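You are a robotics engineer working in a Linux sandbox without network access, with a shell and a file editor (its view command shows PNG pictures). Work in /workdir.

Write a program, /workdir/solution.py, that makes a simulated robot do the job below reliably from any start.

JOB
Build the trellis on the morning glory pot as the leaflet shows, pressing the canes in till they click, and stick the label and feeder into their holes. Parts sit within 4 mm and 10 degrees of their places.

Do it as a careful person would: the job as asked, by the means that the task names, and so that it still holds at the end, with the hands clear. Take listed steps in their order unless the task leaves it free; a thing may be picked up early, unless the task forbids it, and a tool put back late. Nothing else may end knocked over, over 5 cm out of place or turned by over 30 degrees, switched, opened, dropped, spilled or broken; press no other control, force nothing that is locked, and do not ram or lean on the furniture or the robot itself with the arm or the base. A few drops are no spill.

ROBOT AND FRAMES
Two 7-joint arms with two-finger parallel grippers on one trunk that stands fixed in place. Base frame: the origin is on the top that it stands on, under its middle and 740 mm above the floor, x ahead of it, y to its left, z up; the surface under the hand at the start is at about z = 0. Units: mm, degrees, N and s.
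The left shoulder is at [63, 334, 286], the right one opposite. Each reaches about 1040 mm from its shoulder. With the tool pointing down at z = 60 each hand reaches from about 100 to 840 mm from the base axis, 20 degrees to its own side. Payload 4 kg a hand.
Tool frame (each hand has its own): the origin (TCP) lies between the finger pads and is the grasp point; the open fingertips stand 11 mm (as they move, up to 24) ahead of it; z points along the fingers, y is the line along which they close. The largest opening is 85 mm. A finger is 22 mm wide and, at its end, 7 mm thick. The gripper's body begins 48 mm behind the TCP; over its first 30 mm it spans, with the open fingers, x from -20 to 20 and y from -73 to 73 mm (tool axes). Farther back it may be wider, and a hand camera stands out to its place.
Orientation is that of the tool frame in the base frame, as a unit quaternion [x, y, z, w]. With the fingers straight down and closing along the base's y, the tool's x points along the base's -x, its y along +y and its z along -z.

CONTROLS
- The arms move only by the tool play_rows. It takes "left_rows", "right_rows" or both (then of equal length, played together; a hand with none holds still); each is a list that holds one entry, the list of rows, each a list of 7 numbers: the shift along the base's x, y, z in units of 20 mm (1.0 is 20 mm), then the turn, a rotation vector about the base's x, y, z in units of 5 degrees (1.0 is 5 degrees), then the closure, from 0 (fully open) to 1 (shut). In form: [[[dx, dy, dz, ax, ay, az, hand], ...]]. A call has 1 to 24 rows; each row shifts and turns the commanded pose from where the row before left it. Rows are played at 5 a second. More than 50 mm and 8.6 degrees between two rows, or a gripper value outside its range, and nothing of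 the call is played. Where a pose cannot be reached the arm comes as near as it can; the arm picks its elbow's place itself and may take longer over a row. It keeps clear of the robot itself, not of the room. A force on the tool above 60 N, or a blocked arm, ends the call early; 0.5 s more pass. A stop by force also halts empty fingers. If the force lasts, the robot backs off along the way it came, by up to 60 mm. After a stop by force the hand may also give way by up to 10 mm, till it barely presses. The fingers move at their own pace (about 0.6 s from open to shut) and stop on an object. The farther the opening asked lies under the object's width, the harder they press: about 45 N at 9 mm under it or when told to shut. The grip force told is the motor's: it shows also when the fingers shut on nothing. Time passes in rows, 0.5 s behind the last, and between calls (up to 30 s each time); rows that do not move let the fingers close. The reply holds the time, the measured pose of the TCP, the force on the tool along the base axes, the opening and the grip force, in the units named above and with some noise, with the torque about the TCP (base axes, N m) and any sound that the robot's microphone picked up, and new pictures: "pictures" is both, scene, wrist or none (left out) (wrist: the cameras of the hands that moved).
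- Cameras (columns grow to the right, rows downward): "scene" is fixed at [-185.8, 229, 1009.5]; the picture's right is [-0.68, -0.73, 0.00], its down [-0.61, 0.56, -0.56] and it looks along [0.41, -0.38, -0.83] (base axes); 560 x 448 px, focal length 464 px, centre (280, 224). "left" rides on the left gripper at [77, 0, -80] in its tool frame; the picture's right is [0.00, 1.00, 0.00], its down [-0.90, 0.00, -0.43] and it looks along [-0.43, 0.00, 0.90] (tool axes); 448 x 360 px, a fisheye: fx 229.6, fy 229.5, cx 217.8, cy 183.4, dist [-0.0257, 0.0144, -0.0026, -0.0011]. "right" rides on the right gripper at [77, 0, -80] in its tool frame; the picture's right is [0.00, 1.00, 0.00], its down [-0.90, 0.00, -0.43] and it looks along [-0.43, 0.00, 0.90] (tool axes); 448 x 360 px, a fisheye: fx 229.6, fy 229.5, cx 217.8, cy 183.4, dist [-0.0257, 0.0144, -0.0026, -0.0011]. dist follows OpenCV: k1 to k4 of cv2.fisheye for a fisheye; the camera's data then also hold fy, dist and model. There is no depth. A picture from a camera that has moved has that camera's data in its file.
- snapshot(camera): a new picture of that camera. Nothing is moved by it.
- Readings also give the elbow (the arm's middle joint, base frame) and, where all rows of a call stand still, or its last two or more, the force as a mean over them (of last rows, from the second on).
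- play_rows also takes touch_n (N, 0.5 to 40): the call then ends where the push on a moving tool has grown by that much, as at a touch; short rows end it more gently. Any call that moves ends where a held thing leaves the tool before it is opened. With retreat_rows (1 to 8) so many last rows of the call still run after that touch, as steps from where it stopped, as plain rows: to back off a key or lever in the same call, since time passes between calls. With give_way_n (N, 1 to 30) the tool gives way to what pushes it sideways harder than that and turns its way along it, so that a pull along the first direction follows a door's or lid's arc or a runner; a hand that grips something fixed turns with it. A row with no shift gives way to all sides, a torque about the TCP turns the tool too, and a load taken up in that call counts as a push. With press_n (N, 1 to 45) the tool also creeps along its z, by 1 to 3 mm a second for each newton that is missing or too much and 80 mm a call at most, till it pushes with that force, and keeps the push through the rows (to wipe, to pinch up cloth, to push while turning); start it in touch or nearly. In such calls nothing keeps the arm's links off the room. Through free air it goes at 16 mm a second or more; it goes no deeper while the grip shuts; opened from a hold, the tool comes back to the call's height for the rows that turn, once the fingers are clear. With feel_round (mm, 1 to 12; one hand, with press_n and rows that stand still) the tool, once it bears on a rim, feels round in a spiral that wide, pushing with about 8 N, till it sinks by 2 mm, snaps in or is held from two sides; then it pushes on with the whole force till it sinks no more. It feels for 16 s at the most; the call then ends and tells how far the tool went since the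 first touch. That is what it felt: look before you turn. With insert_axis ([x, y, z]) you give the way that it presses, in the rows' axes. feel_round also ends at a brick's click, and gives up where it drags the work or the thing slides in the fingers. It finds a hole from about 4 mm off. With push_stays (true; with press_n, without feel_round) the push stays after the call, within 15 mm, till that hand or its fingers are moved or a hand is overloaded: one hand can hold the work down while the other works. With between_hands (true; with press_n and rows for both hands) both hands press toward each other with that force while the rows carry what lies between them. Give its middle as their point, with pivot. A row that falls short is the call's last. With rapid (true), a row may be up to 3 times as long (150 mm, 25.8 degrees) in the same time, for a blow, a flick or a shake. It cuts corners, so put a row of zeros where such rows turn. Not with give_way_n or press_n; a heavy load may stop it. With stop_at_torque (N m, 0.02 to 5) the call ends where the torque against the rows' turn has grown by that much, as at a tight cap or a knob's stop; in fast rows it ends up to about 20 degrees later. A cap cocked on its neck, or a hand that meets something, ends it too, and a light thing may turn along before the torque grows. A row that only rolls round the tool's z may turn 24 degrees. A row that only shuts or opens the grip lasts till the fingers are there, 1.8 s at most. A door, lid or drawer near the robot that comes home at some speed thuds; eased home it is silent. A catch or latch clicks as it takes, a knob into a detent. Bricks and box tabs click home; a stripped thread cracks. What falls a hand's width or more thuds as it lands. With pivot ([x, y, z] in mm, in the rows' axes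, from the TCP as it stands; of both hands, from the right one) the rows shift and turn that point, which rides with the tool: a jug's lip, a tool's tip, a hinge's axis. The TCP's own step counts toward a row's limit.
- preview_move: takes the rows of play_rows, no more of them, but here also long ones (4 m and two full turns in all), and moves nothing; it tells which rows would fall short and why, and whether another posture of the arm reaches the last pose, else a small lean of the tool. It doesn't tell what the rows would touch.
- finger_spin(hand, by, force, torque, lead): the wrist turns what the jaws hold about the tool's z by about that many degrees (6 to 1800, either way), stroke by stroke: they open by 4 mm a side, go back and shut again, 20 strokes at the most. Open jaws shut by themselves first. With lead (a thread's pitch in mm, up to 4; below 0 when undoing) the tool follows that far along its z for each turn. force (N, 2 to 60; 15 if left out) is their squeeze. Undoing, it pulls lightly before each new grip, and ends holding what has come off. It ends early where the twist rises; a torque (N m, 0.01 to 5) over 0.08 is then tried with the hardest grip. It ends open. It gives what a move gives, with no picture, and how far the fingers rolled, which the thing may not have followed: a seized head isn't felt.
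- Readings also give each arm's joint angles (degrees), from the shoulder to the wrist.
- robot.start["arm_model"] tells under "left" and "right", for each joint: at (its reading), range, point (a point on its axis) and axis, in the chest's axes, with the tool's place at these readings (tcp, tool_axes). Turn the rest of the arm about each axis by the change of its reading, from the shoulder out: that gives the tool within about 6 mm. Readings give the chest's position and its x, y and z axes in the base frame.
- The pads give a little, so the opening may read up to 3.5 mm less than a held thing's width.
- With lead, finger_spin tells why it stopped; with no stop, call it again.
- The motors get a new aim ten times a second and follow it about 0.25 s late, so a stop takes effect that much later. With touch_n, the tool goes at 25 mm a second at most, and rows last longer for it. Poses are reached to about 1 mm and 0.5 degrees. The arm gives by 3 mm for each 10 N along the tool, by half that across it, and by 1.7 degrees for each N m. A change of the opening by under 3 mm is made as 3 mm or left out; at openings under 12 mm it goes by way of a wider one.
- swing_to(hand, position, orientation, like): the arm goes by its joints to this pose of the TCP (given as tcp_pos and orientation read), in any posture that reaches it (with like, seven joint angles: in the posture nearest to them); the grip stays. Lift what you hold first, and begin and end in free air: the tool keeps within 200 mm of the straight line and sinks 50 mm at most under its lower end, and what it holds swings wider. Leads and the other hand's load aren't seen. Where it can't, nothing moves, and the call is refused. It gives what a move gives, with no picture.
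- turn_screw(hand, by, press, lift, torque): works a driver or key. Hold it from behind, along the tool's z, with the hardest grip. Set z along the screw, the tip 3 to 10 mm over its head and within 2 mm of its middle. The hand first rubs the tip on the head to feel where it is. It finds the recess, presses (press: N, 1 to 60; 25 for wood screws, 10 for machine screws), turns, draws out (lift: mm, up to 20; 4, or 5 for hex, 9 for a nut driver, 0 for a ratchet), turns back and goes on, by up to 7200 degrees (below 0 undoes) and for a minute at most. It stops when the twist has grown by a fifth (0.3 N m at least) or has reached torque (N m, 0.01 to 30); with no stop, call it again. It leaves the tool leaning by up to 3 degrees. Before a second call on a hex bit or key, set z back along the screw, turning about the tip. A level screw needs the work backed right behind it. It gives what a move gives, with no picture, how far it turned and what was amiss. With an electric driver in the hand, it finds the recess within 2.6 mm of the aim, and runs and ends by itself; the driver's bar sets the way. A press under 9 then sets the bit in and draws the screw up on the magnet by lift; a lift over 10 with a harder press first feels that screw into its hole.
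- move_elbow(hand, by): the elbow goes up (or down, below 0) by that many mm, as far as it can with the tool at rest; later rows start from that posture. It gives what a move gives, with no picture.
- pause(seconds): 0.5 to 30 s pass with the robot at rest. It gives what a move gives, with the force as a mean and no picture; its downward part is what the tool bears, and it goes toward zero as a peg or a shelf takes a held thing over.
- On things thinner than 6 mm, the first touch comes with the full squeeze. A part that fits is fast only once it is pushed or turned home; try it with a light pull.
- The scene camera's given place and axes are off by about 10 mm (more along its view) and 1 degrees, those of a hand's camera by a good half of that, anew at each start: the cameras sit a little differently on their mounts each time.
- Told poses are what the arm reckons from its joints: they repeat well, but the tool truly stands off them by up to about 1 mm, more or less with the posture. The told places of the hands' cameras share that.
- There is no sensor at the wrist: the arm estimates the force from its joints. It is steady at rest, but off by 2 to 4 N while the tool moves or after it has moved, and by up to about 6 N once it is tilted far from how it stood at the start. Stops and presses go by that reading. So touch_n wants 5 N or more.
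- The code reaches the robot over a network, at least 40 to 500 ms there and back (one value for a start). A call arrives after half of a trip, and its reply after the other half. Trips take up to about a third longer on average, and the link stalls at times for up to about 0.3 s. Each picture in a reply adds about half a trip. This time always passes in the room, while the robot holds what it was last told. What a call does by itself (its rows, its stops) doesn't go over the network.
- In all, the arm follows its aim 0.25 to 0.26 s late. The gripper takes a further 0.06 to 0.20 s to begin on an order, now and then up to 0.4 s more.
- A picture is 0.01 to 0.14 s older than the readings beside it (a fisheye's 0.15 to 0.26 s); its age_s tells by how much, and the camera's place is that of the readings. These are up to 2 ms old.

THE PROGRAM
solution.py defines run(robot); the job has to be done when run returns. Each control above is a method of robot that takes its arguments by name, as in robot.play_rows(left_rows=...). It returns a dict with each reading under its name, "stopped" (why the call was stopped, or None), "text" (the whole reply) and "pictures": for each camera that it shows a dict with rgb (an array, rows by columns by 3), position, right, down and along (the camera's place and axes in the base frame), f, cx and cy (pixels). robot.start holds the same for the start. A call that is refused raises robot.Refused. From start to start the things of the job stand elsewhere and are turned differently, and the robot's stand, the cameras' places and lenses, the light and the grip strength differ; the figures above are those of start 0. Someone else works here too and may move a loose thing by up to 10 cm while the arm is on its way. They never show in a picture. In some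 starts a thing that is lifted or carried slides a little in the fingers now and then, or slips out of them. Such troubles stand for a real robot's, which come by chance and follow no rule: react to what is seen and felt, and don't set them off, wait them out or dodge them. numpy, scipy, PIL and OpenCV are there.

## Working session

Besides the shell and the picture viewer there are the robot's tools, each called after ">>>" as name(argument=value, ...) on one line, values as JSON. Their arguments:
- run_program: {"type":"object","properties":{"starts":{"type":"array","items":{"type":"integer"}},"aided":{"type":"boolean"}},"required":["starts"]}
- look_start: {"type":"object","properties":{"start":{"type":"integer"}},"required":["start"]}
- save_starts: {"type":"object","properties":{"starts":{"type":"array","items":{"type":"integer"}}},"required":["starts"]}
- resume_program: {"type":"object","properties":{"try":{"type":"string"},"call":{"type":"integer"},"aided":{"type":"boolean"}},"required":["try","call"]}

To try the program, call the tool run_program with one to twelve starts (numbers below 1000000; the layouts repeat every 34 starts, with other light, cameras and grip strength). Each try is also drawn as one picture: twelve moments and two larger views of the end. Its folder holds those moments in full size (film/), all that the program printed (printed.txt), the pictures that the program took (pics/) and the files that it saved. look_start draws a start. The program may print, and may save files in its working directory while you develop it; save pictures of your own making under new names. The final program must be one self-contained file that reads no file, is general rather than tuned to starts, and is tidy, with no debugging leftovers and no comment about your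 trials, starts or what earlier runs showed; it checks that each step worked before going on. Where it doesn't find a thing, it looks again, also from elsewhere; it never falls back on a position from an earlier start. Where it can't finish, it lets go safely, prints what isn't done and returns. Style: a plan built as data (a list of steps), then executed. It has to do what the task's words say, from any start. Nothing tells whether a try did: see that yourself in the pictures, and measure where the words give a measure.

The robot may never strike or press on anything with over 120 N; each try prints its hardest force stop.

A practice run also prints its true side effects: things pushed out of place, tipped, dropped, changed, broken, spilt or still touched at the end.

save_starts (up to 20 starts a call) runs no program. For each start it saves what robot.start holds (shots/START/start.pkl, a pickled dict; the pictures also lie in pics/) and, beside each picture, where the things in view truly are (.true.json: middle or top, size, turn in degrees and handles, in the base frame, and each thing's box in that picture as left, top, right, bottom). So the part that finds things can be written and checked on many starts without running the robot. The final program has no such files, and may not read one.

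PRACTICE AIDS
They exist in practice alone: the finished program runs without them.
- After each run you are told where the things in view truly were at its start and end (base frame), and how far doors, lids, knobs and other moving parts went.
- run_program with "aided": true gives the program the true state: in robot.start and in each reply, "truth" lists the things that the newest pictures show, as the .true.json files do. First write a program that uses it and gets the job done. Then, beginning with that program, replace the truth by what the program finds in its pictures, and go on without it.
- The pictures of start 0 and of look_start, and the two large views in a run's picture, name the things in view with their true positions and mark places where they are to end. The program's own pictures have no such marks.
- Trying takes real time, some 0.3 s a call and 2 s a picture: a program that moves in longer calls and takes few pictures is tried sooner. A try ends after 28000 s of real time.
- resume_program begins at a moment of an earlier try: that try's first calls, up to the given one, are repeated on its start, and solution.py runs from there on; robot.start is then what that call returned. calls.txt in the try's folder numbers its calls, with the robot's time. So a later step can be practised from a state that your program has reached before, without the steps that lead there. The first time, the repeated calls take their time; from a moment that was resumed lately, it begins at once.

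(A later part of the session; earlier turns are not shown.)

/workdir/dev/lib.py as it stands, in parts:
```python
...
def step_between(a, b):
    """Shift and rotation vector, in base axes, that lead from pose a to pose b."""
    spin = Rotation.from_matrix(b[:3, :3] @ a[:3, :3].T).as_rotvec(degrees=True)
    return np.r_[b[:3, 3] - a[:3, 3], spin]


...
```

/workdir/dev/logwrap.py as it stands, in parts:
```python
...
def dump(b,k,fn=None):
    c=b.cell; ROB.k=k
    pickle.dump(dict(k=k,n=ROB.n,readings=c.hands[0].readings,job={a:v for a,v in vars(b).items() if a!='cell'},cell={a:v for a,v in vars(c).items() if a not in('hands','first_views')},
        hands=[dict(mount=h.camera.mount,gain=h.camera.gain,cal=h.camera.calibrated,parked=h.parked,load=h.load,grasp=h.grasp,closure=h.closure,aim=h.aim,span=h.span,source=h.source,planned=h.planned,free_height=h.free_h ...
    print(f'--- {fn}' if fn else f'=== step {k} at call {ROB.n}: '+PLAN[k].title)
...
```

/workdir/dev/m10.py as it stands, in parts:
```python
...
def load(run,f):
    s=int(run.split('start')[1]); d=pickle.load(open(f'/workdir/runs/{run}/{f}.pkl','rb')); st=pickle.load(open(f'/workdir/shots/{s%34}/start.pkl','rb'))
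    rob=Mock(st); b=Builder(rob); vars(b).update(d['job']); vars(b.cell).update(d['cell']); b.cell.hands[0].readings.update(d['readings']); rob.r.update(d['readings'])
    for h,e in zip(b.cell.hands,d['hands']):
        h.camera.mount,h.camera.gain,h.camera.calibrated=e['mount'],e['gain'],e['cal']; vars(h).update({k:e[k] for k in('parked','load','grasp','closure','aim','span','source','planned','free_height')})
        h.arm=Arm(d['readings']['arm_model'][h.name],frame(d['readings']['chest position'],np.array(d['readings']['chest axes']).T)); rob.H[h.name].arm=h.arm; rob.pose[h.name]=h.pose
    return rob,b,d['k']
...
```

```bash
cd /workdir; cat src/g_job.py
```

```text
# ---------------------------------------------------------------- how each part is handled

GATE, HOVER, LIFT, NEAR = 50.0, 18.0, 120.0, 50.0   # heights above the mouth (two) and above the grasp (two)
ROOM_TO_PICK, ROOM_TO_RELEASE, PRESS_OPENING, ATTEMPTS = 20.0, 12.0, 40.0, 10
PECKS = [np.zeros(3)] + [1.7 * direction(azimuth, 0) for azimuth in (0, 120, 240, 60, 180, 300)]   # where to feel for a hole
PRESS_ROUNDS = ((0, 24), (1.5, 24), (2.5, 32), (3.5, 40))   # circle that eases a stuck hoop, force on each hand


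@dataclass(frozen=True)
class Handling:
    grasps: dict        # for each width between the fingers: (cost, tool pose in the part's frame)
    turns: list         # (cost, angle) by which the fitted part may be turned
    depth: float        # how far it travels from first meeting its place
    push: float = 0.0   # force that takes it home
    clicks: bool = False


def pinch(contact, reach, tilt=0.0):
    """The tool pose that grips at contact, reach mm ahead of the TCP, along its z and closing along its y."""
    return contact @ turn(Y, tilt) @ shift(z=-reach)


DOWN = turn(Y, 180)
LABEL_FACES = [(0.3 * abs(tilt), pinch(shift(z=LABEL_LENGTH - 17) @ turn(Z, yaw) @ DOWN, 14, tilt))
               for yaw in (90, 270) for tilt in range(-45, 46, 15)]
LABEL_EDGES = [(150 + 0.5 * tilt, pinch(shift(-2, 0, 76), 21.5, -90 - tilt) @ shift(-11 * bool(tilt)) @ turn(Z, flip))
               for flip in (0, 180) for tilt in range(0, 61, 15)]
FEEDER_GRASPS = [(0.3 * abs(tilt) + reach - 10, pinch(shift(z=FEEDER_LENGTH - 16) @ turn(Z, yaw) @ DOWN, reach, tilt))
                 for yaw in range(0, 360, 30) for slant, reach in ((0, 10), (25, 10), (50, 10), (60, 20), (75, 18), (90, 16))
                 for tilt in {slant, -slant}]
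CANE_GRASPS = [(0.4 * (abs(tilt) + abs(height - 196)) + 0.6 * abs(roll),
                pinch(shift(z=height) @ turn(Z, roll) @ turn(Y, -90) @ turn(Z, flip), 18, tilt))
               for height in (196, 180, 160) for flip in (0, 180) for tilt in (0, 20, -20, 40, -40) for roll in (0, 20, -20)]
HOOP_GRASPS = [(abs(tilt), pinch(frame(corner(a + off, 6)) @ turn(Z, a + off + flip) @ DOWN, 24.5 if tilt else 20, tilt))
               for a in CORNERS for off in (38, 45, 52) for flip in (90, 270) for tilt in (0, 25, -25)]
QUARTERS, ANY_TURN = [(0, a) for a in range(0, 360, 90)], [(0, a) for a in range(0, 360, 15)]

HANDLING = {
    "label": Handling({3: LABEL_FACES, 50: LABEL_EDGES}, [(0, 0), (30, 180)], 30, push=12),
    "feeder": Handling({22: FEEDER_GRASPS}, ANY_TURN, 30, push=12),
    "cane": Handling({10: CANE_GRASPS}, ANY_TURN, RIM_TOP - SOCKET_FLOOR, 40, clicks=True),
    "yellow": Handling({6: HOOP_GRASPS}, QUARTERS, 17),
    "red": Handling({6: HOOP_GRASPS}, QUARTERS, 8),
}

# Ways in which a part may have slid between the pads, in the tool frame; the likeliest first.
SLIDES = [shift(x, 0, 15 + z) @ turn(Y, tilt) @ shift(z=-15)
          for x, z in ((0, 0), (10, 0), (-10, 0), (0, 8)) for tilt in (0, 4, -4, 8, -8, 12, -12, 17, -17, 25, -25)]


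def picking(pose, grasp):
    return [raised(pose @ grasp, LIFT), pose @ grasp]


def fitting(kind, seat, grasp):
    """The tool's poses: over the seat, with the part home, and drawn back."""
    home, depth = seat @ grasp, HANDLING[kind].depth
    return [raised(home, depth + GATE), home, home @ shift(z=-70)]


def fitting_options(kind, seat, grasp):
    return [(cost, fitting(kind, seat @ turn(Z, angle), grasp)) for cost, angle in HANDLING[kind].turns]


def pressing(azimuth, slant, flip):
    """The tool pose, in a hoop's frame, at which the foremost edges of both fingers rest on the hoop."""
    return (turn(Z, azimuth) @ shift(91, 0, HOOP_HEIGHT) @ turn(Y, 180 + slant)
            @ shift(11 * np.sign(slant), 0, -22.5) @ turn(Z, flip))


# ---------------------------------------------------------------- the job

class Builder:
    """Carries out the steps of the plan."""

    def __init__(self, robot):
        self.cell, self.last_seen = Cell(robot), {}

    def survey(self):
        """Finds the tall things, calibrates both cameras, then finds the parts."""
        cell, ahead = self.cell, np.array([400.0, 0, 0])
        views = list(cell.first_views)
        for name in ("pot", "leaflet"):
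            if name not in cell.things and not cell.spot(name, views):
                cell.search(name, ahead)
        cell.floor = ABOVE_SMALL_PARTS
        for hand in reversed(cell.by_distance(cell.things["pot"][:3, 3])):
            if not hand.camera.calibrated:
                views += cell.calibrate(hand)
        cell.measure_table(cell.first_views)
        cell.spot("leaflet", cell.first_views)
        for kind in HANDLING:
            if not cell.spot(kind, cell.first_views) and not cell.spot(kind, views[2:]):
                cell.search(kind, cell.things["pot"][:3, 3])
            self.last_seen[kind] = cell.things[kind]
        del cell.things["cane"]
        cell.set_holder()
        cell.floor = ABOVE_FLAT_PARTS

    def install(self, name, seat):
        """Fetches a part, unless a hand has it, fits it to its seat on the pot and checks the result."""
        hand = next((hand for hand in self.cell.hands if hand.load == name), None) or self.fetch(name, seat)
        seat = self.present(hand, seat)
        (self.thread if name in HOOPS else self.press_home)(hand, seat)
        self.let_go(hand)
        if name not in HOOPS:
            self.check_seated(self.cell.other(hand), name, seat)

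    # ------------------------------------------------ fetching

    def sight(self, name):
        """Finds the loose part and returns a close picture of it, taken from its side."""
        cell, kind, views = self.cell, kind_of(name), []
        distances = (200, 250, 320) if kind in ("label", "feeder") else (270, 320, 380)

        def dislike(way):
            shape = {"label": 80 * abs(way @ pose[:3, 1]) + 50 * way[0], "cane": 30 * abs(way @ pose[:3, 2])}
            return shape.get(kind, 0) + sameness(way, target, views, 50)

        for attempt in range(6):
            pose = self.last_seen[kind]
            target = middle(kind, pose)
            view = cell.look_with_either(target, distances, (55, 45, 68, 80), [target + 10 * Z], dislike, name)
            views.append(view)
            unmoved = name in cell.things and fit([cell.past_known(view)], [at_rest(kind, pose)])[0]
            if unmoved and is_clear(view, unmoved, 0.75 if attempt == 0 else 0.45):
                cell.things[name] = unmoved.pose
            elif not cell.spot(name, [view], target, fallen=True):
                if attempt % 2:
                    cell.things.pop(name, None)
                    cell.search(name, target, fallen=True)
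                    self.last_seen[kind], views = cell.things[name], []
                continue
            self.last_seen[kind] = cell.things[name]
            if kind == "label" and cell.spot("feeder", [view], target):
                cell.set_holder()
            return view
        raise Trouble(f"the {name} can't be seen from close by")

    def best_grasp(self, hand, name, seat, span):
        """The cost of the grasp that serves this hand best both to pick the part and to fit it, and that grasp."""
        cell, kind = self.cell, kind_of(name)
        grasps, picks, best = HANDLING[kind].grasps[span], {}, (np.inf, None)
        options = [(cost, picking(cell.things[name], grasp)) for cost, grasp in grasps]
        for cost, which, _ in cell.work_space(hand, span + ROOM_TO_PICK, name).rank(options, hand.joints):
            picks.setdefault(which, cost)
        space = cell.work_space(hand, span + ROOM_TO_RELEASE, name, True)
        for which, cost in list(picks.items())[:24]:
            grasp = grasps[which][1]
            fits = cost < best[0] and space.rank(fitting_options(kind, cell.things["pot"] @ seat, grasp), hand.joints, 2)
            if fits and cost + fits[0][0] < best[0]:
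                best = cost + fits[0][0], grasp
        return best

    def reach_over(self, name, seat):
        """Brings the better placed hand over the part; returns it and its grasp."""
        cell = self.cell
        choices = [(*self.best_grasp(hand, name, seat, span), hand, span)
                   for hand in cell.hands for span in HANDLING[kind_of(name)].grasps]
        for _, grasp, hand, span in sorted(choices, key=lambda choice: choice[0]):
            if grasp is not None:
                with suppress(NoWay):
                    cell.park(cell.other(hand))
                    hand.open_to(span + ROOM_TO_PICK)
                    way = [(0, picking(cell.things[name], grasp))]
                    cell.travel(hand, cell.work_space(hand, span + ROOM_TO_PICK, name).rank(way, hand.joints))
                    hand.span = span
                    return hand, grasp
        raise Trouble(f"no hand can both pick and fit the {name}")

    def fetch(self, name, seat):
        cell, kind = self.cell, kind_of(name)
        side_view, pose = self.sight(name), cell.things[name]
        hand, grasp = self.reach_over(name, seat)
        if hand.feel_to(raised(pose @ grasp, NEAR)) > 3:
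            raise Trouble(f"something is in the way to the {name}")
        views = [side_view, cell.look(hand)]
        part = max((refine(views, kind, pose, search, 3, 3) for search in (4, 14)), key=lambda guess: guess.votes)
        if part.support < 0.4:
            del cell.things[name]
            raise Trouble(f"the {name} is not where it was seen")
        cell.things[name] = self.last_seen[kind] = part.pose
        if (apart(part.pose @ grasp, pose @ grasp) > (15, 8)).any():
            raise Trouble(f"the {name} lies otherwise than it seemed")
        for room in (ROOM_TO_PICK, ROOM_TO_PICK / 2):
            hand.line(raised(part.pose @ grasp, NEAR - 15), 10)
            hand.open_to(hand.span + room)
            if hand.feel_to(part.pose @ grasp) < 4:
                break
        else:
            raise Trouble(f"the fingers don't get round the {name}")
        hand.open_to(0)
        hand.load, hand.grasp, hand.source = name, inverse(part.pose) @ hand.pose, part.pose
        hand.check_grip()
        hand.line(raised(hand.aim, 40), 8)
        hand.line(raised(hand.aim, LIFT - 40))
        hand.check_grip()
        return hand

    # ------------------------------------------------ fitting

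    def home(self, hand, seat, height=0.0):
        """The tool's pose with its part that high above the seat."""
        return raised(self.cell.things["pot"] @ seat @ hand.grasp, height)

    def present(self, hand, seat):
        """Holds the part over its seat and measures both with the other hand; returns the seat, turned to suit."""
        cell, kind = self.cell, kind_of(hand.load)
        handling, watcher = HANDLING[kind], cell.other(hand)
        cell.park(watcher)
        options = fitting_options(kind, cell.things["pot"] @ seat, hand.grasp)
        which = cell.travel(hand, cell.work_space(hand, hand.span + ROOM_TO_RELEASE, hand.load, True).rank(options, hand.joints, 2))
        hand.check_grip()
        seat, hand.planned = seat @ turn(Z, handling.turns[which][1]), options[which][1][1:]
        if kind not in HOOPS and hand.feel_to(self.home(hand, seat, handling.depth + HOVER)) > 3:
            hand.line(raised(hand.aim, HOVER))
        mouth = carry(cell.things["pot"] @ seat, handling.depth * Z)
        watcher.open_to(FULL_OPENING)
        if kind in HOOPS:
            views = cell.look_round(watcher, mouth + 10 * Z, 2, 55, (230, 270, 320, 380), (35, 25, 50, 20))
        else:
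            views = cell.look_round(watcher, mouth + 28 * Z, 2, 65, (170, 210, 260, 320), (35, 25, 50), [mouth + 21 * Z, mouth + 58 * Z])
        hand.check_grip()
        if hand.pose[2, 2] < -0.7:
            views.append(cell.look(hand))
        pot, = fit(views, [Guess("pot", cell.things["pot"], (15, 15, 1, 0, 0, 8))], stray=1.5)
        if pot.support > 0.5:
            cell.set_pot(pot.pose)
        if self.measure(hand, views).support < 0.4:
            cell.pot_astray = not cell.spot("pot", views)
            raise Trouble("the pot has moved")
        self.check_course(hand, seat)
        return seat

    def measure(self, hand, views):
        """Finds how the part really sits in the hand, as against the pot. Returns the fit of the pot."""
        pot, kind, fits = self.cell.things["pot"], kind_of(hand.load), []
        for slide in SLIDES:
            base = Guess("tips", pot, (4, 4, 0, 0, 0, 2)) if kind in HOOPS else Guess("pot", pot, (4, 4, 1, 0, 0, 2))
            part = Guess(kind, hand.pose @ slide @ inverse(hand.grasp), (8, 8, 8, 5, 5, 4 if kind in HOOPS + ("label",) else 0))
            fits.append(fit(views, [base, part], 6, stray=1.0))
            if part.support > 0.75 or (kind in HOOPS and part.shares[0] > 0.85):
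                break
        base, part = max(fits, key=lambda pair: pair[1].votes)
        note("measure", (base, part))
        if (part.shares[0] if kind in HOOPS else part.support) < 0.5:
            raise Trouble(f"the {hand.load} can't be made out in the hand")
        hand.grasp = inverse((pot @ inverse(base.pose) if base.shares[0] > 0.4 else np.eye(4)) @ part.pose) @ hand.pose
        return base

    def check_course(self, hand, seat):
        if (apart(self.home(hand, seat), hand.planned[0]) > (20, 6)).any():
            raise Trouble(f"the {hand.load} has slid in the fingers, or the pot has shifted")

    def press_home(self, hand, seat):
        """Lowers a stake or cane into its hole, feeling for it if need be, and presses it home."""
        handling, clicks = HANDLING[kind_of(hand.load)], hand.clicks
        for aside in PECKS:
            mouth = frame(aside) @ self.home(hand, seat, handling.depth)
            hand.line(raised(mouth, HOVER - 6), 6)
            hand.steer(raised(mouth, 4), 3)
            hand.rest()
            unloaded, bottom = hand.force[2], raised(hand.aim, -handling.depth - 7)
            if hand.feel_to(raised(hand.aim, -14), 1.5) < 3 and (hand.feel_to(bottom) < 9 or hand.clicks > clicks):
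                break
            hand.line(raised(hand.aim, mouth[2, 3] + 6 - hand.aim[2, 3]), 6)
        else:
            raise Trouble(f"the {hand.load} doesn't go in")
        for _ in range(16):
            if hand.force[2] - unloaded > handling.push or hand.clicks > clicks:
                break
            hand.line(raised(hand.aim, -2), 1)
        if handling.clicks and hand.clicks == clicks:
            raise Trouble(f"the {hand.load} doesn't click")
        hand.line(raised(hand.aim, hand.pose[2, 3] - hand.aim[2, 3]))

    def thread(self, hand, seat):
        """Lowers a hoop's eyes over the tips of the canes, looking again after each stage."""
        cell, depth = self.cell, HANDLING[hand.load].depth
        hand.line(self.home(hand, seat, depth + GATE - 8), 6)
        for height in (HOVER, 6):
            hand.steer(self.home(hand, seat, depth + height), 3)
            self.measure(hand, list(map(cell.look, cell.hands)))
            self.check_course(hand, seat)
        hand.steer(self.home(hand, seat, depth + 3), 3)
        hand.feel_to(raised(hand.aim, -depth - 3), 2)
        self.measure(hand, list(map(cell.look, cell.hands)))
        eyes = carry(inverse(cell.things["pot"]) @ hand.pose @ inverse(hand.grasp), [corner(a, 0) for a in CORNERS])
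        aside, above = np.linalg.norm(np.abs(eyes[:, :2]) - corner(45, 0)[:2], axis=1), eyes[:, 2] - CANE_TOP
        note("eyes", (aside, above))
        if (aside + 1.5 * (above > 0)).max() > 4.5 or above.min() > 0 or above.max() > 12:
            raise Trouble(f"the {hand.load} hoop's eyes are not over the tips")

    def push_down(self, name, height):
        """Pushes a threaded hoop down to that height with both hands, for it jams when it tilts."""
        cell, hoop = self.cell, self.cell.things[name]
        place = shift(*cell.things["pot"][:2, 3], height) @ turn(Z, heading(hoop[:2, 0]))
        rise = max(carry(hoop, corner(a, 0))[2] for a in CORNERS) - height
        homes = self.flank(name, place, CANE_TOP + 15 - height)
        for hand, home in homes.items():
            hand.feel_to(raised(home, rise + 6))
        cell.hands[0].rest()
        unloaded = np.array([hand.force[2] for hand in homes])
        for radius, limit in PRESS_ROUNDS:
            if radius:
                self.ease(homes, place, radius)
            reached = self.bear_down(homes, unloaded, limit)
            if reached < 3:
                break
        play_together({hand: [np.eye(6)[2] * 10] * 4 for hand in homes}, touch_n=30)
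        cell.things[name] = raised(place, max(reached, 0))
        if reached > 3:
            raise Trouble(f"the {name} hoop jams")
        self.check_seated(cell.hands[1], name, inverse(cell.things["pot"]) @ place)

    def flank(self, name, place, height):
        """Brings the hands over opposite sides of a hoop; returns their poses with the hoop at its place."""
        cell, pairs = self.cell, []
        spaces = {hand: cell.work_space(hand, PRESS_OPENING, name) for hand in cell.hands}
        for side, off in itertools.product(range(0, 360, 90), (0, 15, -15)):
            ways = []
            for (hand, space), azimuth in zip(spaces.items(), (side + off, side + off + 180)):
                stances = [(0.15 * slant, place @ pressing(azimuth, slant, flip)) for slant in range(0, 76, 15) for flip in (0, 180)]
                ranked = space.rank([(cost, [raised(home, height), home]) for cost, home in stances], hand.joints, 2)
                ways.append([(cost, stances[which][1], q, hand.arm.balls(q[None], space.hand_balls)) for cost, which, q in ranked[:20]])
            gaps = [(ball_gap(*left[3], *right[3])[0], left, right) for left, right in itertools.product(*ways)]
            rated = [(abs(off) + left[0] + right[0] + max(50 - gap, 0), left, right) for gap, left, right in gaps if gap > 20]
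            pairs += sorted(rated, key=lambda pair: pair[0])[:1]
        note("pairs", [(round(p[0]), [round(angle_between(w[1][:3, 2], -Z)) for w in p[1:]]) for p in sorted(pairs, key=lambda pair: pair[0])])
        for _, *ways in sorted(pairs, key=lambda pair: pair[0]):
            with suppress(NoWay):
                cell.park(cell.hands[1])
                for hand, (cost, _, q, _) in zip(cell.hands, ways):
                    hand.open_to(PRESS_OPENING)
                    cell.travel(hand, [(cost, 0, q)])
                return {hand: way[1] for hand, way in zip(cell.hands, ways)}
        raise Trouble(f"the hands can't get at both sides of the {name} hoop")

    @staticmethod
    def bear_down(homes, unloaded, limit):
        """Sinks both hands at one level until they bear firmly at their homes or are stuck; returns how high they are."""
        level = np.inf
        for _ in range(90):
            before, level = level, np.mean([hand.pose[2, 3] - home[2, 3] for hand, home in homes.items()])
            pushes = [hand.force[2] for hand in homes] - unloaded
            note("bear", ([hand.pose[2, 3] - home[2, 3] for hand, home in homes.items()], pushes))
            if pushes.max() > limit or (level < 1 and before - level < 0.7 and pushes.min() > 10) or level < -6:
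                break
            drop = 8 if level > 10 and before - level > 1.5 else 3
            play_together({hand: [STEER_GAIN * step_between(hand.pose, raised(home, level - drop)) / 2] * 2
                           for hand, home in homes.items()})
        return level

    @staticmethod
    def ease(hands, place, radius):
        """Takes nearly all load off a hoop and moves it round in circles, with a little twist."""
        play_together({hand: [step_between(hand.aim, raised(hand.pose, -2.5))] for hand in hands})
        phases = np.linspace(0, 720, 24)
        sizes = radius * np.minimum(np.minimum(phases, phases[::-1]) / 90, 1)
        moves = [place @ frame(size * direction(phase, 0)) @ turn(Z, 0.3 * size * np.sin(np.radians(1.5 * phase))) @ inverse(place)
                 for phase, size in zip(phases, sizes)]
        play_together({hand: [step_between(a @ hand.aim, b @ hand.aim) for a, b in zip(moves, moves[1:])] for hand in hands})

    def let_go(self, hand):
        self.cell.things[hand.load] = hand.pose @ inverse(hand.grasp)
        hand.open_to(hand.span + ROOM_TO_RELEASE)
        hand.load, hand.planned, hand.free_height = None, [], 0.0
        hand.line(hand.aim @ shift(z=-70), 15)

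    def check_seated(self, watcher, name, seat):
        """Looks, if need be from several sides, whether the part stands in its seat."""
        cell, kind = self.cell, kind_of(name)
        views = [cell.look(watcher)]
        while True:
            place = cell.things["pot"] @ seat
            part, = fit(views[-1:], [Guess(kind, place, (1, 1, 8, 3, 3, 2), 0 if kind in HOOPS else RIM_TOP + 2)], 4)
            note("seated", [part])
            if part.support > 0.5 and (apart(part.pose, place) < (4, 8)).all():
                cell.seats[name] = seat
                return cell.set_pot(cell.things["pot"])
            if len(views) == 4:
                raise Trouble(f"the {name} doesn't sit in its place")
            cell.park(cell.other(watcher))
            views += cell.look_round(watcher, middle(kind, place), 1, 50, (260, 320, 380), (35, 50, 25), earlier=views)
            cell.spot("pot", views[-1:])

    # ------------------------------------------------ ending

    def recover(self):
        """Backs out of whatever went wrong; a hand that has lost its part opens."""
        cell = self.cell
        for hand in cell.hands:
            hand.planned = []
            hand.rest()
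            if hand.load and not hand.holds:
                cell.things.pop(hand.load, None)
                kind, pose = kind_of(hand.load), hand.pose @ inverse(hand.grasp)
                self.last_seen[kind] = raised(pose, 25 - middle(kind, pose)[2])
                hand.load = None
                hand.open_to(hand.span + ROOM_TO_PICK)
            if hand.free_height > hand.pose[2, 3] + 3:
                hand.line(raised(hand.aim, 4))
                hand.feel_to(raised(hand.aim, hand.free_height - hand.aim[2, 3]))
        if cell.pot_astray:
            cell.search("pot", cell.things["pot"][:3, 3])

    def put_back(self, hand):
        """Sets the held part down where it came from, or else on whatever lies below."""
        cell = self.cell
        with suppress(NoWay):
            cell.park(cell.other(hand))
            space = cell.work_space(hand, hand.span + ROOM_TO_RELEASE, hand.load)
            cell.travel(hand, space.rank([(0, [raised(hand.source @ hand.grasp, height) for height in (LIFT, NEAR)])], hand.joints))
        hand.feel_to(raised(hand.aim, -hand.aim[2, 3]))
        self.let_go(hand)

    def withdraw(self):
        for hand in self.cell.hands:
            if hand.load:
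                self.put_back(hand)
        for hand in self.cell.hands:
            self.cell.park(hand)


@dataclass(frozen=True)
class Step:
    title: str
    action: object
    arguments: tuple = ()


PLAN = [
    Step("find the pot and the parts", Builder.survey),
    Step("stick the label into its slot", Builder.install, ("label", frame(LABEL_HOLE) @ shift(z=-HANDLING["label"].depth))),
    Step("stick the feeder into its hole", Builder.install, ("feeder", frame(FEEDER_HOLE) @ shift(z=-HANDLING["feeder"].depth))),
    *(Step(f"press cane {number} into its socket", Builder.install, (f"cane {number}", frame(corner(angle, SOCKET_FLOOR))))
      for number, angle in enumerate((315, 45, 225, 135), 1)),
    Step("thread the yellow hoop on the canes", Builder.install, ("yellow", shift(z=CANE_TOP - HANDLING["yellow"].depth))),
    Step("push the yellow hoop down to the collars", Builder.push_down, ("yellow", SOCKET_FLOOR + CANE_COLLAR)),
    Step("thread the red hoop on the tips", Builder.install, ("red", shift(z=CANE_TOP - HANDLING["red"].depth))),
    Step("push the red hoop down to the shoulders", Builder.push_down, ("red", SOCKET_FLOOR + CANE_SHOULDER)),
    Step("take the hands clear", Builder.withdraw),
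]


def carry_out(builder, step):
    """Tries a step until it has worked; tells whether it has."""
    for _ in range(ATTEMPTS):
        try:
            step.action(builder, *step.arguments)
            return True
        except Trouble as trouble:
            print(f"{step.title}: {trouble}")
            with suppress(Trouble):
                builder.recover()
    return False


def run(robot):
    builder = Builder(robot)
    for number, step in enumerate(PLAN):
        if not carry_out(builder, step):
            carry_out(builder, PLAN[-1])
            print("Not done: " + "; ".join(left.title for left in PLAN[number:-1] or [step]) + ".")
            return
    print("The trellis is built.")
```

```bash
cd /workdir; cat dev/build.sh dev/plain.sh dev/logwrap.py dev/full.py dev/sum.sh dev/show.sh; echo ------; cat dev/lv.py dev/x_i.py; ls dev runs
```

```text
#!/bin/bash
cd /workdir; cat src/a_head.py src/b_arm.py src/c_vision.py $(ls src/d_*.py 2>/dev/null) src/e_hand.py src/f_cell.py "$@" > solution.py; python3 -m py_compile solution.py && echo built
#!/bin/sh
cd /workdir && cat src/a_head.py src/b_arm.py src/c_vision.py src/d_find.py src/e_hand.py src/f_cell.py src/g_job.py > dev/lib.py && printf '\ndef note(*a): pass\n' >> dev/lib.py
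import pickle, time, traceback, os
np.set_printoptions(precision=2,suppress=True,linewidth=220)
def six(p): return step_between(np.eye(4),p)
class Logged:
    def __init__(s,r): s.r=r; s.start=r.start; s.Refused=r.Refused; s.n=0; s.log=[]; s.truth=r.start.get('truth'); s.quiet=False; s.fits=[]; s.balls={}; s.known=list(s.truth or []); s.busy=lambda:[]
    def __getattr__(s,name):
        def f(**kw):
            try: r=getattr(s.r,name)(**kw)
            except s.r.Refused as e:
                print('   REFUSED',name,str(e)[:200]); raise
            s.n+=1
            if r.get('truth'):
                for a in r['truth']:
                    o=[b for b in s.known if b['name']==a['name']]
                    if a['name']!='green cane':
                        if o and np.abs(np.array(a['centre'])-o[0]['centre']).max()>2.5 and a['name'] not in s.busy(): print('  MOVED',a['name'],o[0]['centre'],o[0]['yaw'],'->',a['centre'],a['yaw'],a['tilt'])
                        s.known=[b for b in s.known if b['name']!=a['name']]+[a]
                s.truth=r['truth']
            if name=='snapshot':
                s.log.append((s.n,kw['camera'],r['pictures'][kw['camera']],r.get('truth'))); s.quiet or print(f'   #{s.n} snap {kw["camera"]}'); return r
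            h=kw.get('hand') or ('left' if 'left_rows' in kw else 'right' if 'right_rows' in kw else None)
            ex=[l[:110] for l in r['text'].split('\n') if l and not l.startswith(('left_','right_','chest','time','hardest','stops so','pictures')) and 'allow a turn' not in l]
            if h and (ex or name!='swing_to' and not s.quiet and not('left_rows' in kw and 'right_rows' in kw)):
                o={k:v for k,v in kw.items() if k not in('hand','left_rows','right_rows','position','orientation','like')}
                print(f"   #{s.n} t{r['time']} {name[:5]} {h[0]} {o or ''} p{r[h+'_tcp_pos']} F{r[h+'_contact_force']} w{r[h+'_grip_width']}/{r[h+'_finger_force']}",ex or '')
            elif ex: print('   #',s.n,name,ex)
            return r
        return f
    def save(s): pickle.dump(dict(log=s.log,fits=s.fits,balls=s.balls),open('log.pkl','wb'))
TRUE={'pot':'morning glory pot','label':'plant label','feeder':'plant feeder','cane':'green cane','yellow':'yellow hoop','red':'red hoop','leaflet':'trellis leaflet','tips':'morning glory pot'}
def versus(truth,g):
    c=[a for a in truth or [] if a['name']==TRUE[g.kind]]
    m=carry(g.pose,{'pot':106,'tips':106,'yellow':6,'red':6}.get(g.kind,LENGTH.get(g.kind,0)/2)*Z)
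    if not c: return f'at {m}'
    a=min(c,key=lambda a:np.linalg.norm(a['centre']-m))
    return f"at {m} err {m-a['centre']} yaw {heading(g.pose[:2,0]):.1f}/{a['yaw']} tilt {angle_between(g.pose[:3,2],Z):.1f}/{a['tilt']}"
ROB=None; _fit=fit
def show(name,g): print(f'  fit{getattr(g,"no","")} {name} {g.kind} sup {'/'.join(f'{x:.2f}'[1:] if x<1 else '1' for x in g.shares)} v{g.votes} moved {g.moved}',versus(ROB.truth,g))
def fit(views,guesses,*a,**k):
    import sys
    before=[g.pose.copy() for g in guesses]; out=_fit(views,guesses,*a,**k); f=sys._getframe(1); names=[]
    while f and len(names)<6: names.append(f.f_code.co_name); f=f.f_back
    if 'find' not in names:
        ROB.fits.append((ROB.n,names[0],[(next((n for n,_,p,_ in ROB.log if p is v.lens),0),v.camera.mount.copy(),v.camera.gain.copy()) for v in views],[(g.kind,b,g.pose.copy(),g.doubt,g.hidden_below) for g,b in zip(guesses,before)]))
        for g,b in zip(guesses,before):
            g.no=len(ROB.fits)-1; g.moved=six(inverse(b)@g.pose)
            if names[0] not in('measure','hoop_on_canes','check_seated'): show(names[0],g)
    return out
def note(name,x):
    if name=='steered': print('  steered error',step_between(x[1],x[0].pose),'aim',step_between(x[1],x[0].aim))
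    elif name=='eyes': print('  eyes aside',x[0].round(1),'above',x[1].round(1))
    elif name=='pairs': print('  pairs',x)
    elif name=='bear': print('  bear',np.round(x[0],1),np.round(x[1]))
    else:
        for g in x: show(name,g)
_vi=View.__init__
def _view(s,picture,camera,balls):
    balls=list(balls); _vi(s,picture,camera,balls); ROB.balls[ROB.n]=(balls,camera.mount.copy(),camera.gain.copy())
View.__init__=_view
_rec=Builder.recover
def _recover(b):
    dump(b,ROB.k,f'trouble{ROB.n}'); _rec(b)
Builder.recover=_recover
def dump(b,k,fn=None):
    c=b.cell; ROB.k=k
    pickle.dump(dict(k=k,n=ROB.n,readings=c.hands[0].readings,job={a:v for a,v in vars(b).items() if a!='cell'},cell={a:v for a,v in vars(c).items() if a not in('hands','first_views')},
        hands=[dict(mount=h.camera.mount,gain=h.camera.gain,cal=h.camera.calibrated,parked=h.parked,load=h.load,grasp=h.grasp,closure=h.closure,aim=h.aim,span=h.span,source=h.source,planned=h.planned,free_height=h.free_height) for h in c.hands]),open(f'{fn}.pkl' if fn else f'state{k}.pkl','wb'))
    print(f'--- {fn}' if fn else f'=== step {k} at call {ROB.n}: '+PLAN[k].title)
def restore(robot,path):
    d=pickle.load(open(path,'rb')); st=pickle.load(open('/workdir/shots/5/start.pkl','rb'))
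    robot.start=dict(robot.start,pictures=st['pictures']); b=Builder(robot); vars(b).update(d['job']); vars(b.cell).update(d['cell']); robot.n=d['n']
    for h,e in zip(b.cell.hands,d['hands']):
        h.camera.mount,h.camera.gain,h.camera.calibrated,h.parked,h.load,h.grasp,h.closure,h.aim=[e[k] for k in('mount','gain','cal','parked','load','grasp','closure','aim')]
        vars(h).update({k:e[k] for k in('span','source','planned','free_height') if k in e})
    return b,d['k']
RESUME=None
def run(robot):
    global ROB
    ROB=robot=Logged(robot)
    b,k0=restore(robot,RESUME) if RESUME else (Builder(robot),0)
    res='DONE'; t0=time.time()
    try:
        for k,step in list(enumerate(PLAN))[k0:]:
            robot.busy=lambda: [TRUE[kind_of(step.arguments[0])]] if step.arguments else []
            dump(b,k)
            if not carry_out(b,step): res='GAVE UP at '+step.title; carry_out(b,PLAN[-1]); break
    except Exception: print(traceback.format_exc()); res='CRASH'
    robot.save(); print('RESULT',res,f'real {time.time()-t0:.0f}s cpu {time.process_time():.0f}s')
#!/bin/sh
# compact summary of runs: troubles, slides, pecks
for d in "$@"; do echo "#### $d"; awk '
/^=== step/{st=$3; next}
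/measure (label|feeder|cane|yellow|red)/{ s=$0; sub(/.*moved \[ */,"",s); sub(/\].*/,"",s); n=split(s,a," "); m=sqrt(a[1]^2+a[2]^2+a[3]^2); r=sqrt(a[4]^2+a[5]^2+a[6]^2); if(r>2||m>6) printf "  s%s slide %s %s %.0fmm %.0fdeg\n",st,$3,$5,m,r; next}
/stopped in row.*force on the tool changed/{t[st]++}
/MOVED/{ if(mv++<6) print "  s" st substr($0,1,110); next}
/left the tool|passed its limit|thud/{ s=$0; sub(/F\[.*w[0-9.]*\/[0-9.-]*/,"",s); print "  s" st substr(s,1,150); next}
/^  eyes/{print "  s" st $0; next}
/^[a-z].*: /{print "  s" st " " substr($0,index($0,": ")+2); next}
/^RESULT|^Traceback|Error/{print}
END{printf "  touches"; for(i=1;i<=10;i++) printf " %d",t[i]; print ""}' /workdir/runs/$d/printed.txt; done
#!/bin/sh
cut -c1-${2:-200} /workdir/runs/$1/printed.txt | grep -v "^   #[0-9]* \(snap\|t[0-9.]* [a-z_]* [lr] [^[]*p\[[^]]*\] F\[[^]]*\] w[0-9./-]* $\)" | awk '/^  bear/{gsub(/\. /," ");gsub(/\.\]/,"]");gsub(/ +/," ");printf "%s |",substr($0,6);next}{print}'
------
from ov import *
def views_of(run):
    D=pickle.load(open(f'/workdir/runs/{run}/log.pkl','rb')); out={}
    for n,c,p,t in D['log']:
        if n in D['balls']:
            balls,mount,gain=D['balls'][n]; cam=Camera(); cam.mount,cam.gain=mount,gain; cam.calibrated=not np.allclose(mount,np.eye(4))
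            out[n]=(lambda p=p,cam=cam,balls=balls:View(p,cam,balls),t,c)
    return out
def past(view,things,names=('leaflet','pot')):
    b=np.vstack([body_balls(kind_of(n),things[n]) for n in names if n in things]); return view.behind(b[:,:3],b[:,3])
def lview(o):
    cam=Camera(); cam.mount,cam.gain,cam.calibrated=o['mount'],o['gain'],True
    return past(View(o['p'],cam,o['balls']),o['th'])
def fit_views(run,no):
    D=pickle.load(open(f'/workdir/runs/{run}/log.pkl','rb')); P={n:p for n,c,p,t in D['log']}; n,fn,vs,gs=D['fits'][no]; V=[]
    for m,mount,gain in vs:
        cam=Camera(); cam.mount,cam.gain,cam.calibrated=mount,D['balls'][m][2],True; V.append(View(P[m],cam,D['balls'][m][0]))
    return V,[Guess(k,a,d,h) for k,b,a,d,h in gs],[Guess(k,b,d,h) for k,b,a,d,h in gs]
from lv import *
V,G,_=fit_views(sys.argv[1],int(sys.argv[2])); save('/workdir/v/a.png',tile([overlay(v,G,2,(560,480)) for v in V],2 if len(V)>3 else 3))
dev:
build.sh
cal005.pkl
drops.py
drops2.py
e1.py
e2.py
e3.py
e4.py
fitlib.py
full.py
geo.py
hull.py
kin.py
labelviews.pkl
lib.py
lib0.py
logwrap.py
lv.py
m1.py
m10.py
m11.py
m12.py
m2.py
m3.py
m4.py
m5.py
m6.py
m7.py
m8.py
m9.py
mock.py
once.py
ov.py
plain.sh
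show.sh
sum.sh
summ.py
t_arm.py
t_eye.py
t_find.py
t_find2.py
t_fit.py
t_lab.py
t_tip.py
t_tip2.py
tips.py
x0.py
x1.py
x2.py
x_a.py
x_b.py
x_c.py
x_d.py
x_e.py
x_f.py
x_g.py
x_h.py
x_i.py
xf0.pkl
xf1.pkl

runs:
003_start5
004_start5
005_start20
005_start5
006_start5
007_start5
008_start5
009_start5
010_start5
011_start5
012_start5
012_start6
012_start9
013_start9
014_start9
015_start9
016_start9
017_start9
018_start9
019_start9
020_start9
021_start9
022_start9
023_start9
024_start9
025_start9
026_start9
027_start9
028_start9
029_start9
030_start9
031_start9
032_start9
033_start6
034_start0
034_start1
034_start10
034_start15
034_start3
034_start8
035_start0
035_start11
035_start12
035_start15
035_start2
035_start3
035_start4
035_start7
035_start8
036_start1
036_start10
036_start13
036_start14
036_start5
036_start6
037_start10
037_start13
037_start16
037_start17
037_start18
037_start19
```

```bash
cd /workdir; export OMP_NUM_THREADS=1 OPENBLAS_NUM_THREADS=1; sh dev/plain.sh; grep -n "calibrate\|don't agree" runs/037_start17/printed.txt | cut -c1-260 | head; cat dev/ov.py; cat > dev/x_j.py <<'E'
from lv import *
import glob,os
np.set_printoptions(precision=2,suppress=True,linewidth=220)
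out=[]
for d in sorted(glob.glob('/workdir/runs/03[4-7]_*')):
    run=os.path.basename(d)
    if not os.path.exists(d+'/log.pkl'): continue
    D=pickle.load(open(d+'/log.pkl','rb')); P={n:(c,p,t) for n,c,p,t in D['log']}
    for no,(n,fn,vs,gs) in enumerate(D['fits']):
        if fn=='calibrate':
            t=[a for m,_,_ in vs for a in (P[m][2] or []) if a['name']=='morning glory pot']
            out.append(dict(run=run,no=no,pics=[P[m][1] for m,_,_ in vs],balls=[D['balls'][m][0] for m,_,_ in vs],gain=D['balls'][vs[0][0]][2],before=gs[0][1],after=gs[0][2],mount=vs[0][1],truth=t[0] if t else None))
            o=out[-1]; print(run,no,P[vs[0][0]][0],'mount',step_between(np.eye(4),o['mount']),'pot moved',step_between(o['before'],o['after'])[[0,1,5]], 'err0',(o['before'][:2,3]-t[0]['centre'][:2]) if t else None,'err',(o['after'][:2,3]-t[0]['centre'][:2]) if t else None)
pickle.dump(out,open('/workdir/dev/calsets.pkl','wb'))
E
cd dev; python3 x_j.py
```

```text
6:  fit0 calibrate pot sup .93/.47/.10/.07 v375 moved [ 9.55  8.24 -0.45  0.   -0.    1.59] at [ 398.42 -213.54  105.55] err [-6.58 -3.54 -0.45] yaw 1.1/-90.0 tilt 0.0/0
7:find the pot and the parts: the left camera's pictures of the pot don't agree
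13:  fit1 calibrate pot sup .33/.28/.21/.19 v241 moved [-5.74  2.07  0.01 -0.   -0.    0.06] at [ 412.36 -213.27  106.01] err [ 7.36 -3.27  0.01] yaw -0.3/-90.0 tilt 0.0/0
14:find the pot and the parts: the left camera's pictures of the pot don't agree
20:  fit2 calibrate pot sup .90/.65/.24/.12 v460 moved [15.08  3.81  0.15 -0.    0.   -0.1 ] at [ 401.33 -210.24  106.15] err [-3.67 -0.24  0.15] yaw -1.1/-90.0 tilt 0.0/0
21:find the pot and the parts: the left camera's pictures of the pot don't agree
27:  fit3 calibrate pot sup .99/.95/.89/.88 v891 moved [ -5.01 -17.39   0.04  -0.     0.     0.76] at [ 404.18 -209.16  106.04] err [-0.82  0.84  0.04] yaw -0.2/-90.0 tilt 0.0/0
32:  fit4 calibrate pot sup .97/.97/.87/.85 v878 moved [ 0.76 -2.47  0.05 -0.   -0.    0.05] at [ 404.93 -211.63  106.05] err [-0.07 -1.63  0.05] yaw -0.2/-90.0 tilt 0.0/0
import sys,pickle,json,time; sys.path.insert(0,'/workdir')
from lib import *
np.set_printoptions(precision=2,suppress=True,linewidth=220)
def six(p): return step_between(np.eye(4),p)
def save(n,im): cv2.imwrite(n,np.ascontiguousarray(np.clip(im,0,255).astype('u1')[...,::-1]))
def overlay(view,guesses,S=3,crop=None,pts=None):
    im=cv2.resize(np.clip(view.rgb,0,255).astype('u1'),None,fx=S,fy=S,interpolation=cv2.INTER_CUBIC)
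    allp=[]
    for g in guesses:
        for ch,P,px,nn in edges_in_view(view,g):
            off,w=find_edges(view,ch,px,nn,1.5)
            for p,o,ww in zip(px,off,w):
                q=(p+.5)*S-.5; allp.append(q); cv2.circle(im,tuple(int(round(a*16)) for a in q),20,(255,255,0) if ww>.3 and abs(o)<1.1 else (255,0,0),-1,cv2.LINE_AA,4)
    if pts is not None:
        for p in view.project(pts):
            q=(p+.5)*S-.5; allp.append(q); cv2.circle(im,tuple(int(round(a*16)) for a in q),24,(0,255,255),-1,cv2.LINE_AA,4)
    if crop and allp:
        a=np.array(allp); c=(a.min(0)+a.max(0))/2; w,h=crop
        x=int(np.clip(c[0]-w/2,0,im.shape[1]-w)); y=int(np.clip(c[1]-h/2,0,im.shape[0]-h)); im=im[y:y+h,x:x+w]
    return im
def tile(ims,n):
    h=max(i.shape[0] for i in ims); w=max(i.shape[1] for i in ims)
    ims=[np.pad(i,((0,h-i.shape[0]),(0,w-i.shape[1]),(0,0))) for i in ims]
    while len(ims)%n: ims.append(np.zeros_like(ims[0]))
    return np.vstack([np.hstack(ims[k:k+n]) for k in range(0,len(ims),n)])Traceback (most recent call last):
  File "/workdir/dev/x_j.py", line 12, in <module>
    out.append(dict(run=run,no=no,pics=[P[m][1] for m,_,_ in vs],balls=[D['balls'][m][0] for m,_,_ in vs],gain=D['balls'][vs[0][0]][2],before=gs[0][1],after=gs[0][2],mount=vs[0][1],truth=t[0] if t else None))
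                                                                        ~^^^^^^^^^
KeyError: 'balls'
```

```bash
cd /workdir/dev; export OMP_NUM_THREADS=1 OPENBLAS_NUM_THREADS=1; sed -i "s/if fn=='calibrate':/if fn=='calibrate' and 'balls' in D:/" x_j.py; python3 x_j.py | cut -c1-220
```

```text
035_start0 0 left mount [ 4.46  2.2  -1.68  0.28 -0.26  0.39] pot moved [-2.76  4.93 -0.43] err0 [ 3.96 -3.37] err [1.19 1.55]
035_start0 1 right mount [ 1.67 -0.94 -2.55  0.    0.22 -0.24] pot moved [-2.07 -1.93  0.38] err0 [1.19 1.55] err [-0.87 -0.37]
035_start11 0 right mount [ 1.05 -1.69 -4.29 -0.17  0.05 -0.36] pot moved [-2.55  0.85  0.36] err0 [ 3.03 -2.27] err [ 0.48 -1.42]
035_start11 1 left mount [-0.63  0.15  2.32  0.37  0.48  0.53] pot moved [-1.43  2.02 -0.08] err0 [ 0.48 -1.42] err [-0.94  0.6 ]
035_start12 0 right mount [ 3.73  0.85 12.41 -0.51 -0.37  0.17] pot moved [ 8.39 -3.91  0.67] err0 [-8.43  4.22] err [-0.04  0.31]
035_start12 1 left mount [-5.05 -0.47  2.66 -0.59  0.14 -0.62] pot moved [-0.39 -1.38 -0.14] err0 [-0.04  0.31] err [-0.43 -1.07]
035_start15 0 right mount [-3.55 -2.34  8.54 -0.15 -0.16  0.17] pot moved [ 2.   -3.76 -0.16] err0 [-2.53  4.09] err [-0.53  0.33]
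035_start15 1 left mount [-3.06  3.59  1.42  0.09  0.07  0.38] pot moved [1.95 0.29 0.45] err0 [-0.53  0.33] err [1.42 0.62]
035_start2 0 left mount [-3.94  2.8   4.96 -0.08 -0.3  -0.37] pot moved [ 4.47 -5.62  0.14] err0 [-3.88  6.77] err [0.59 1.15]
035_start2 1 right mount [ 1.27 -9.5   0.79 -0.51  0.34 -0.05] pot moved [-1.32 -1.19  0.11] err0 [0.59 1.15] err [-0.73 -0.03]
035_start3 0 left mount [ 0.86  0.03 -7.95 -0.4  -0.66  0.27] pot moved [ 0.45  7.71 -0.29] err0 [-1.95 -8.19] err [-1.5  -0.48]
035_start3 1 right mount [ 6.56  2.36 -2.34 -0.41 -0.16  0.5 ] pot moved [ 2.37 -0.2  -0.28] err0 [-1.5  -0.48] err [ 0.87 -0.68]
035_start4 0 left mount [ 0.66  2.9   2.04 -0.3   0.06  0.4 ] pot moved [1.1  1.42 0.21] err0 [-0.99 -3.23] err [ 0.11 -1.81]
035_start4 1 right mount [ 3.46 -0.89  2.47 -0.2  -0.02  0.02] pot moved [ 0.59  2.47 -0.24] err0 [ 0.11 -1.81] err [0.7  0.66]
035_start7 0 left mount [-3.28 -3.01  7.81 -0.35 -0.22 -0.1 ] pot moved [ 2.96 -3.5  -0.02] err0 [-2.42  4.68] err [0.54 1.18]
035_start7 1 right mount [-3.58  0.65  5.52  0.28  0.43 -0.36] pot moved [-1.99 -1.81  0.29] err0 [0.54 1.18] err [-1.44 -0.63]
035_start8 0 right mount [ 1.05  1.43  4.54 -0.25 -0.07  0.74] pot moved [ 5.99  1.99 -0.74] err0 [-6.41 -2.65] err [-0.42 -0.66]
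035_start8 1 left mount [ 1.26  3.91 -1.25 -0.31  0.15 -0.13] pot moved [-0.21  1.9   0.42] err0 [-0.42 -0.66] err [-0.63  1.24]
036_start1 0 right mount [ 1.27 -2.4  12.43 -0.79  0.    0.23] pot moved [ 8.54  1.56 -0.29] err0 [-9.39 -1.66] err [-0.85 -0.1 ]
036_start1 1 left mount [ 1.72 -6.67 -7.05  0.44  0.38 -0.44] pot moved [2.51 0.6  0.44] err0 [-0.85 -0.1 ] err [1.66 0.5 ]
036_start10 0 right mount [ -1.32   6.12 -14.73  -0.79   0.39   0.43] pot moved [ 5.45  2.18 -0.23] err0 [-5.86 -2.78] err [-0.42 -0.6 ]
036_start10 1 left mount [-1.69  3.15 -6.95 -0.14  0.09 -0.36] pot moved [ 0.45  2.2  -0.07] err0 [-0.42 -0.6 ] err [0.04 1.6 ]
036_start13 0 left mount [ 1.66  4.13  3.61 -0.29 -0.15  0.16] pot moved [ 6.28  1.12 -0.24] err0 [-6.24 -2.7 ] err [ 0.05 -1.58]
036_start13 1 right mount [ 2.87  0.79 11.73  0.14 -0.25  0.43] pot moved [0.58 2.43 0.02] err0 [ 0.05 -1.58] err [0.63 0.85]
036_start14 0 right mount [ 2.07  0.04  8.44  0.2  -0.   -0.04] pot moved [0.41 4.82 0.09] err0 [ 0.19 -5.95] err [ 0.6  -1.14]
036_start14 1 left mount [ 5.51  0.39 -4.4  -0.01 -0.09  0.08] pot moved [-2.17  1.57 -0.11] err0 [ 0.6  -1.14] err [-1.57  0.43]
036_start5 0 right mount [-4.31  6.23 -9.14 -0.48 -0.21  0.34] pot moved [-6.18  4.11  0.04] err0 [ 5.91 -5.6 ] err [-0.27 -1.49]
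036_start5 1 left mount [ 2.32 -0.65 -5.72  0.24  0.53  0.06] pot moved [0.71 2.58 0.1 ] err0 [-0.27 -1.49] err [0.44 1.09]
036_start6 0 left mount [ 6.84  4.2   5.81 -0.14 -0.27  0.46] pot moved [4.86 3.84 0.51] err0 [-5.76 -2.94] err [-0.89  0.9 ]
036_start6 1 right mount [ 0.09  0.92  7.54 -0.31  0.28 -0.12] pot moved [ 1.18 -2.33 -0.22] err0 [-0.89  0.9 ] err [ 0.29 -1.43]
037_start10 0 right mount [ -1.32   6.24 -14.67  -0.78   0.37   0.39] pot moved [ 5.52  2.25 -0.21] err0 [-5.85 -2.73] err [-0.34 -0.48]
037_start10 1 left mount [-1.67  3.27 -7.08 -0.16  0.14 -0.38] pot moved [ 0.34  1.93 -0.03] err0 [-0.34 -0.48] err [0.01 1.45]
037_start13 0 left mount [ 1.45  4.09  3.51 -0.3  -0.08  0.12] pot moved [ 6.38  1.13 -0.16] err0 [-6.24 -2.7 ] err [ 0.14 -1.57]
037_start13 1 right mount [ 2.81  0.54 11.77  0.12 -0.27  0.47] pot moved [ 0.45  2.54 -0.12] err0 [ 0.14 -1.57] err [0.59 0.97]
037_start16 0 right mount [ 1.89 -1.18  3.17 -0.14  0.1   0.04] pot moved [5.14 4.55 0.12] err0 [-6.24 -4.94] err [-1.1  -0.38]
037_start16 1 left mount [ 0.61  2.59  1.75 -0.59  0.57  0.06] pot moved [2.17 0.71 0.07] err0 [-1.1  -0.38] err [1.07 0.32]
037_start17 0 left mount [-3.05 -0.29 10.24 -0.97  1.73 -0.88] pot moved [9.62 8.17 1.59] err0 [-16.2  -11.71] err [-6.58 -3.54]
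037_start17 1 left mount [15.5  -2.3  -3.61 -2.63 -0.54 -1.35] pot moved [-5.73  2.1   0.06] err0 [13.09 -5.38] err [ 7.36 -3.27]
037_start17 2 left mount [ 3.47  3.86 11.72 -0.67  0.35  0.88] pot moved [15.15  3.54 -0.1 ] err0 [-18.81  -3.78] err [-3.67 -0.24]
037_start17 3 left mount [ 3.9   4.04 13.42 -0.58  1.01  0.24] pot moved [ -5.31 -17.3    0.76] err0 [ 4.49 18.14] err [-0.82  0.84]
037_start17 4 right mount [ 5.4   7.19 13.14 -0.2   0.22 -0.36] pot moved [ 0.75 -2.47  0.05] err0 [-0.82  0.84] err [-0.07 -1.63]
037_start18 0 right mount [-0.16 -0.4   9.03 -0.64  0.3   0.49] pot moved [ 7.09  2.63 -0.34] err0 [-7.37 -3.41] err [-0.28 -0.78]
037_start18 1 left mount [ -5.52  -1.96 -12.83   0.51  -0.75   0.07] pot moved [-0.02  1.58  0.05] err0 [-0.28 -0.78] err [-0.3   0.79]
037_start19 0 right mount [ 1.54  1.64 -4.56 -0.02 -0.39 -0.18] pot moved [ 7.99 -4.64 -0.19] err0 [-7.68  4.4 ] err [ 0.31 -0.24]
037_start19 1 left mount [-2.22  5.01 -1.27 -0.4  -0.19 -0.21] pot moved [-1.29  0.79  0.28] err0 [ 0.31 -0.24] err [-0.99  0.55]
```

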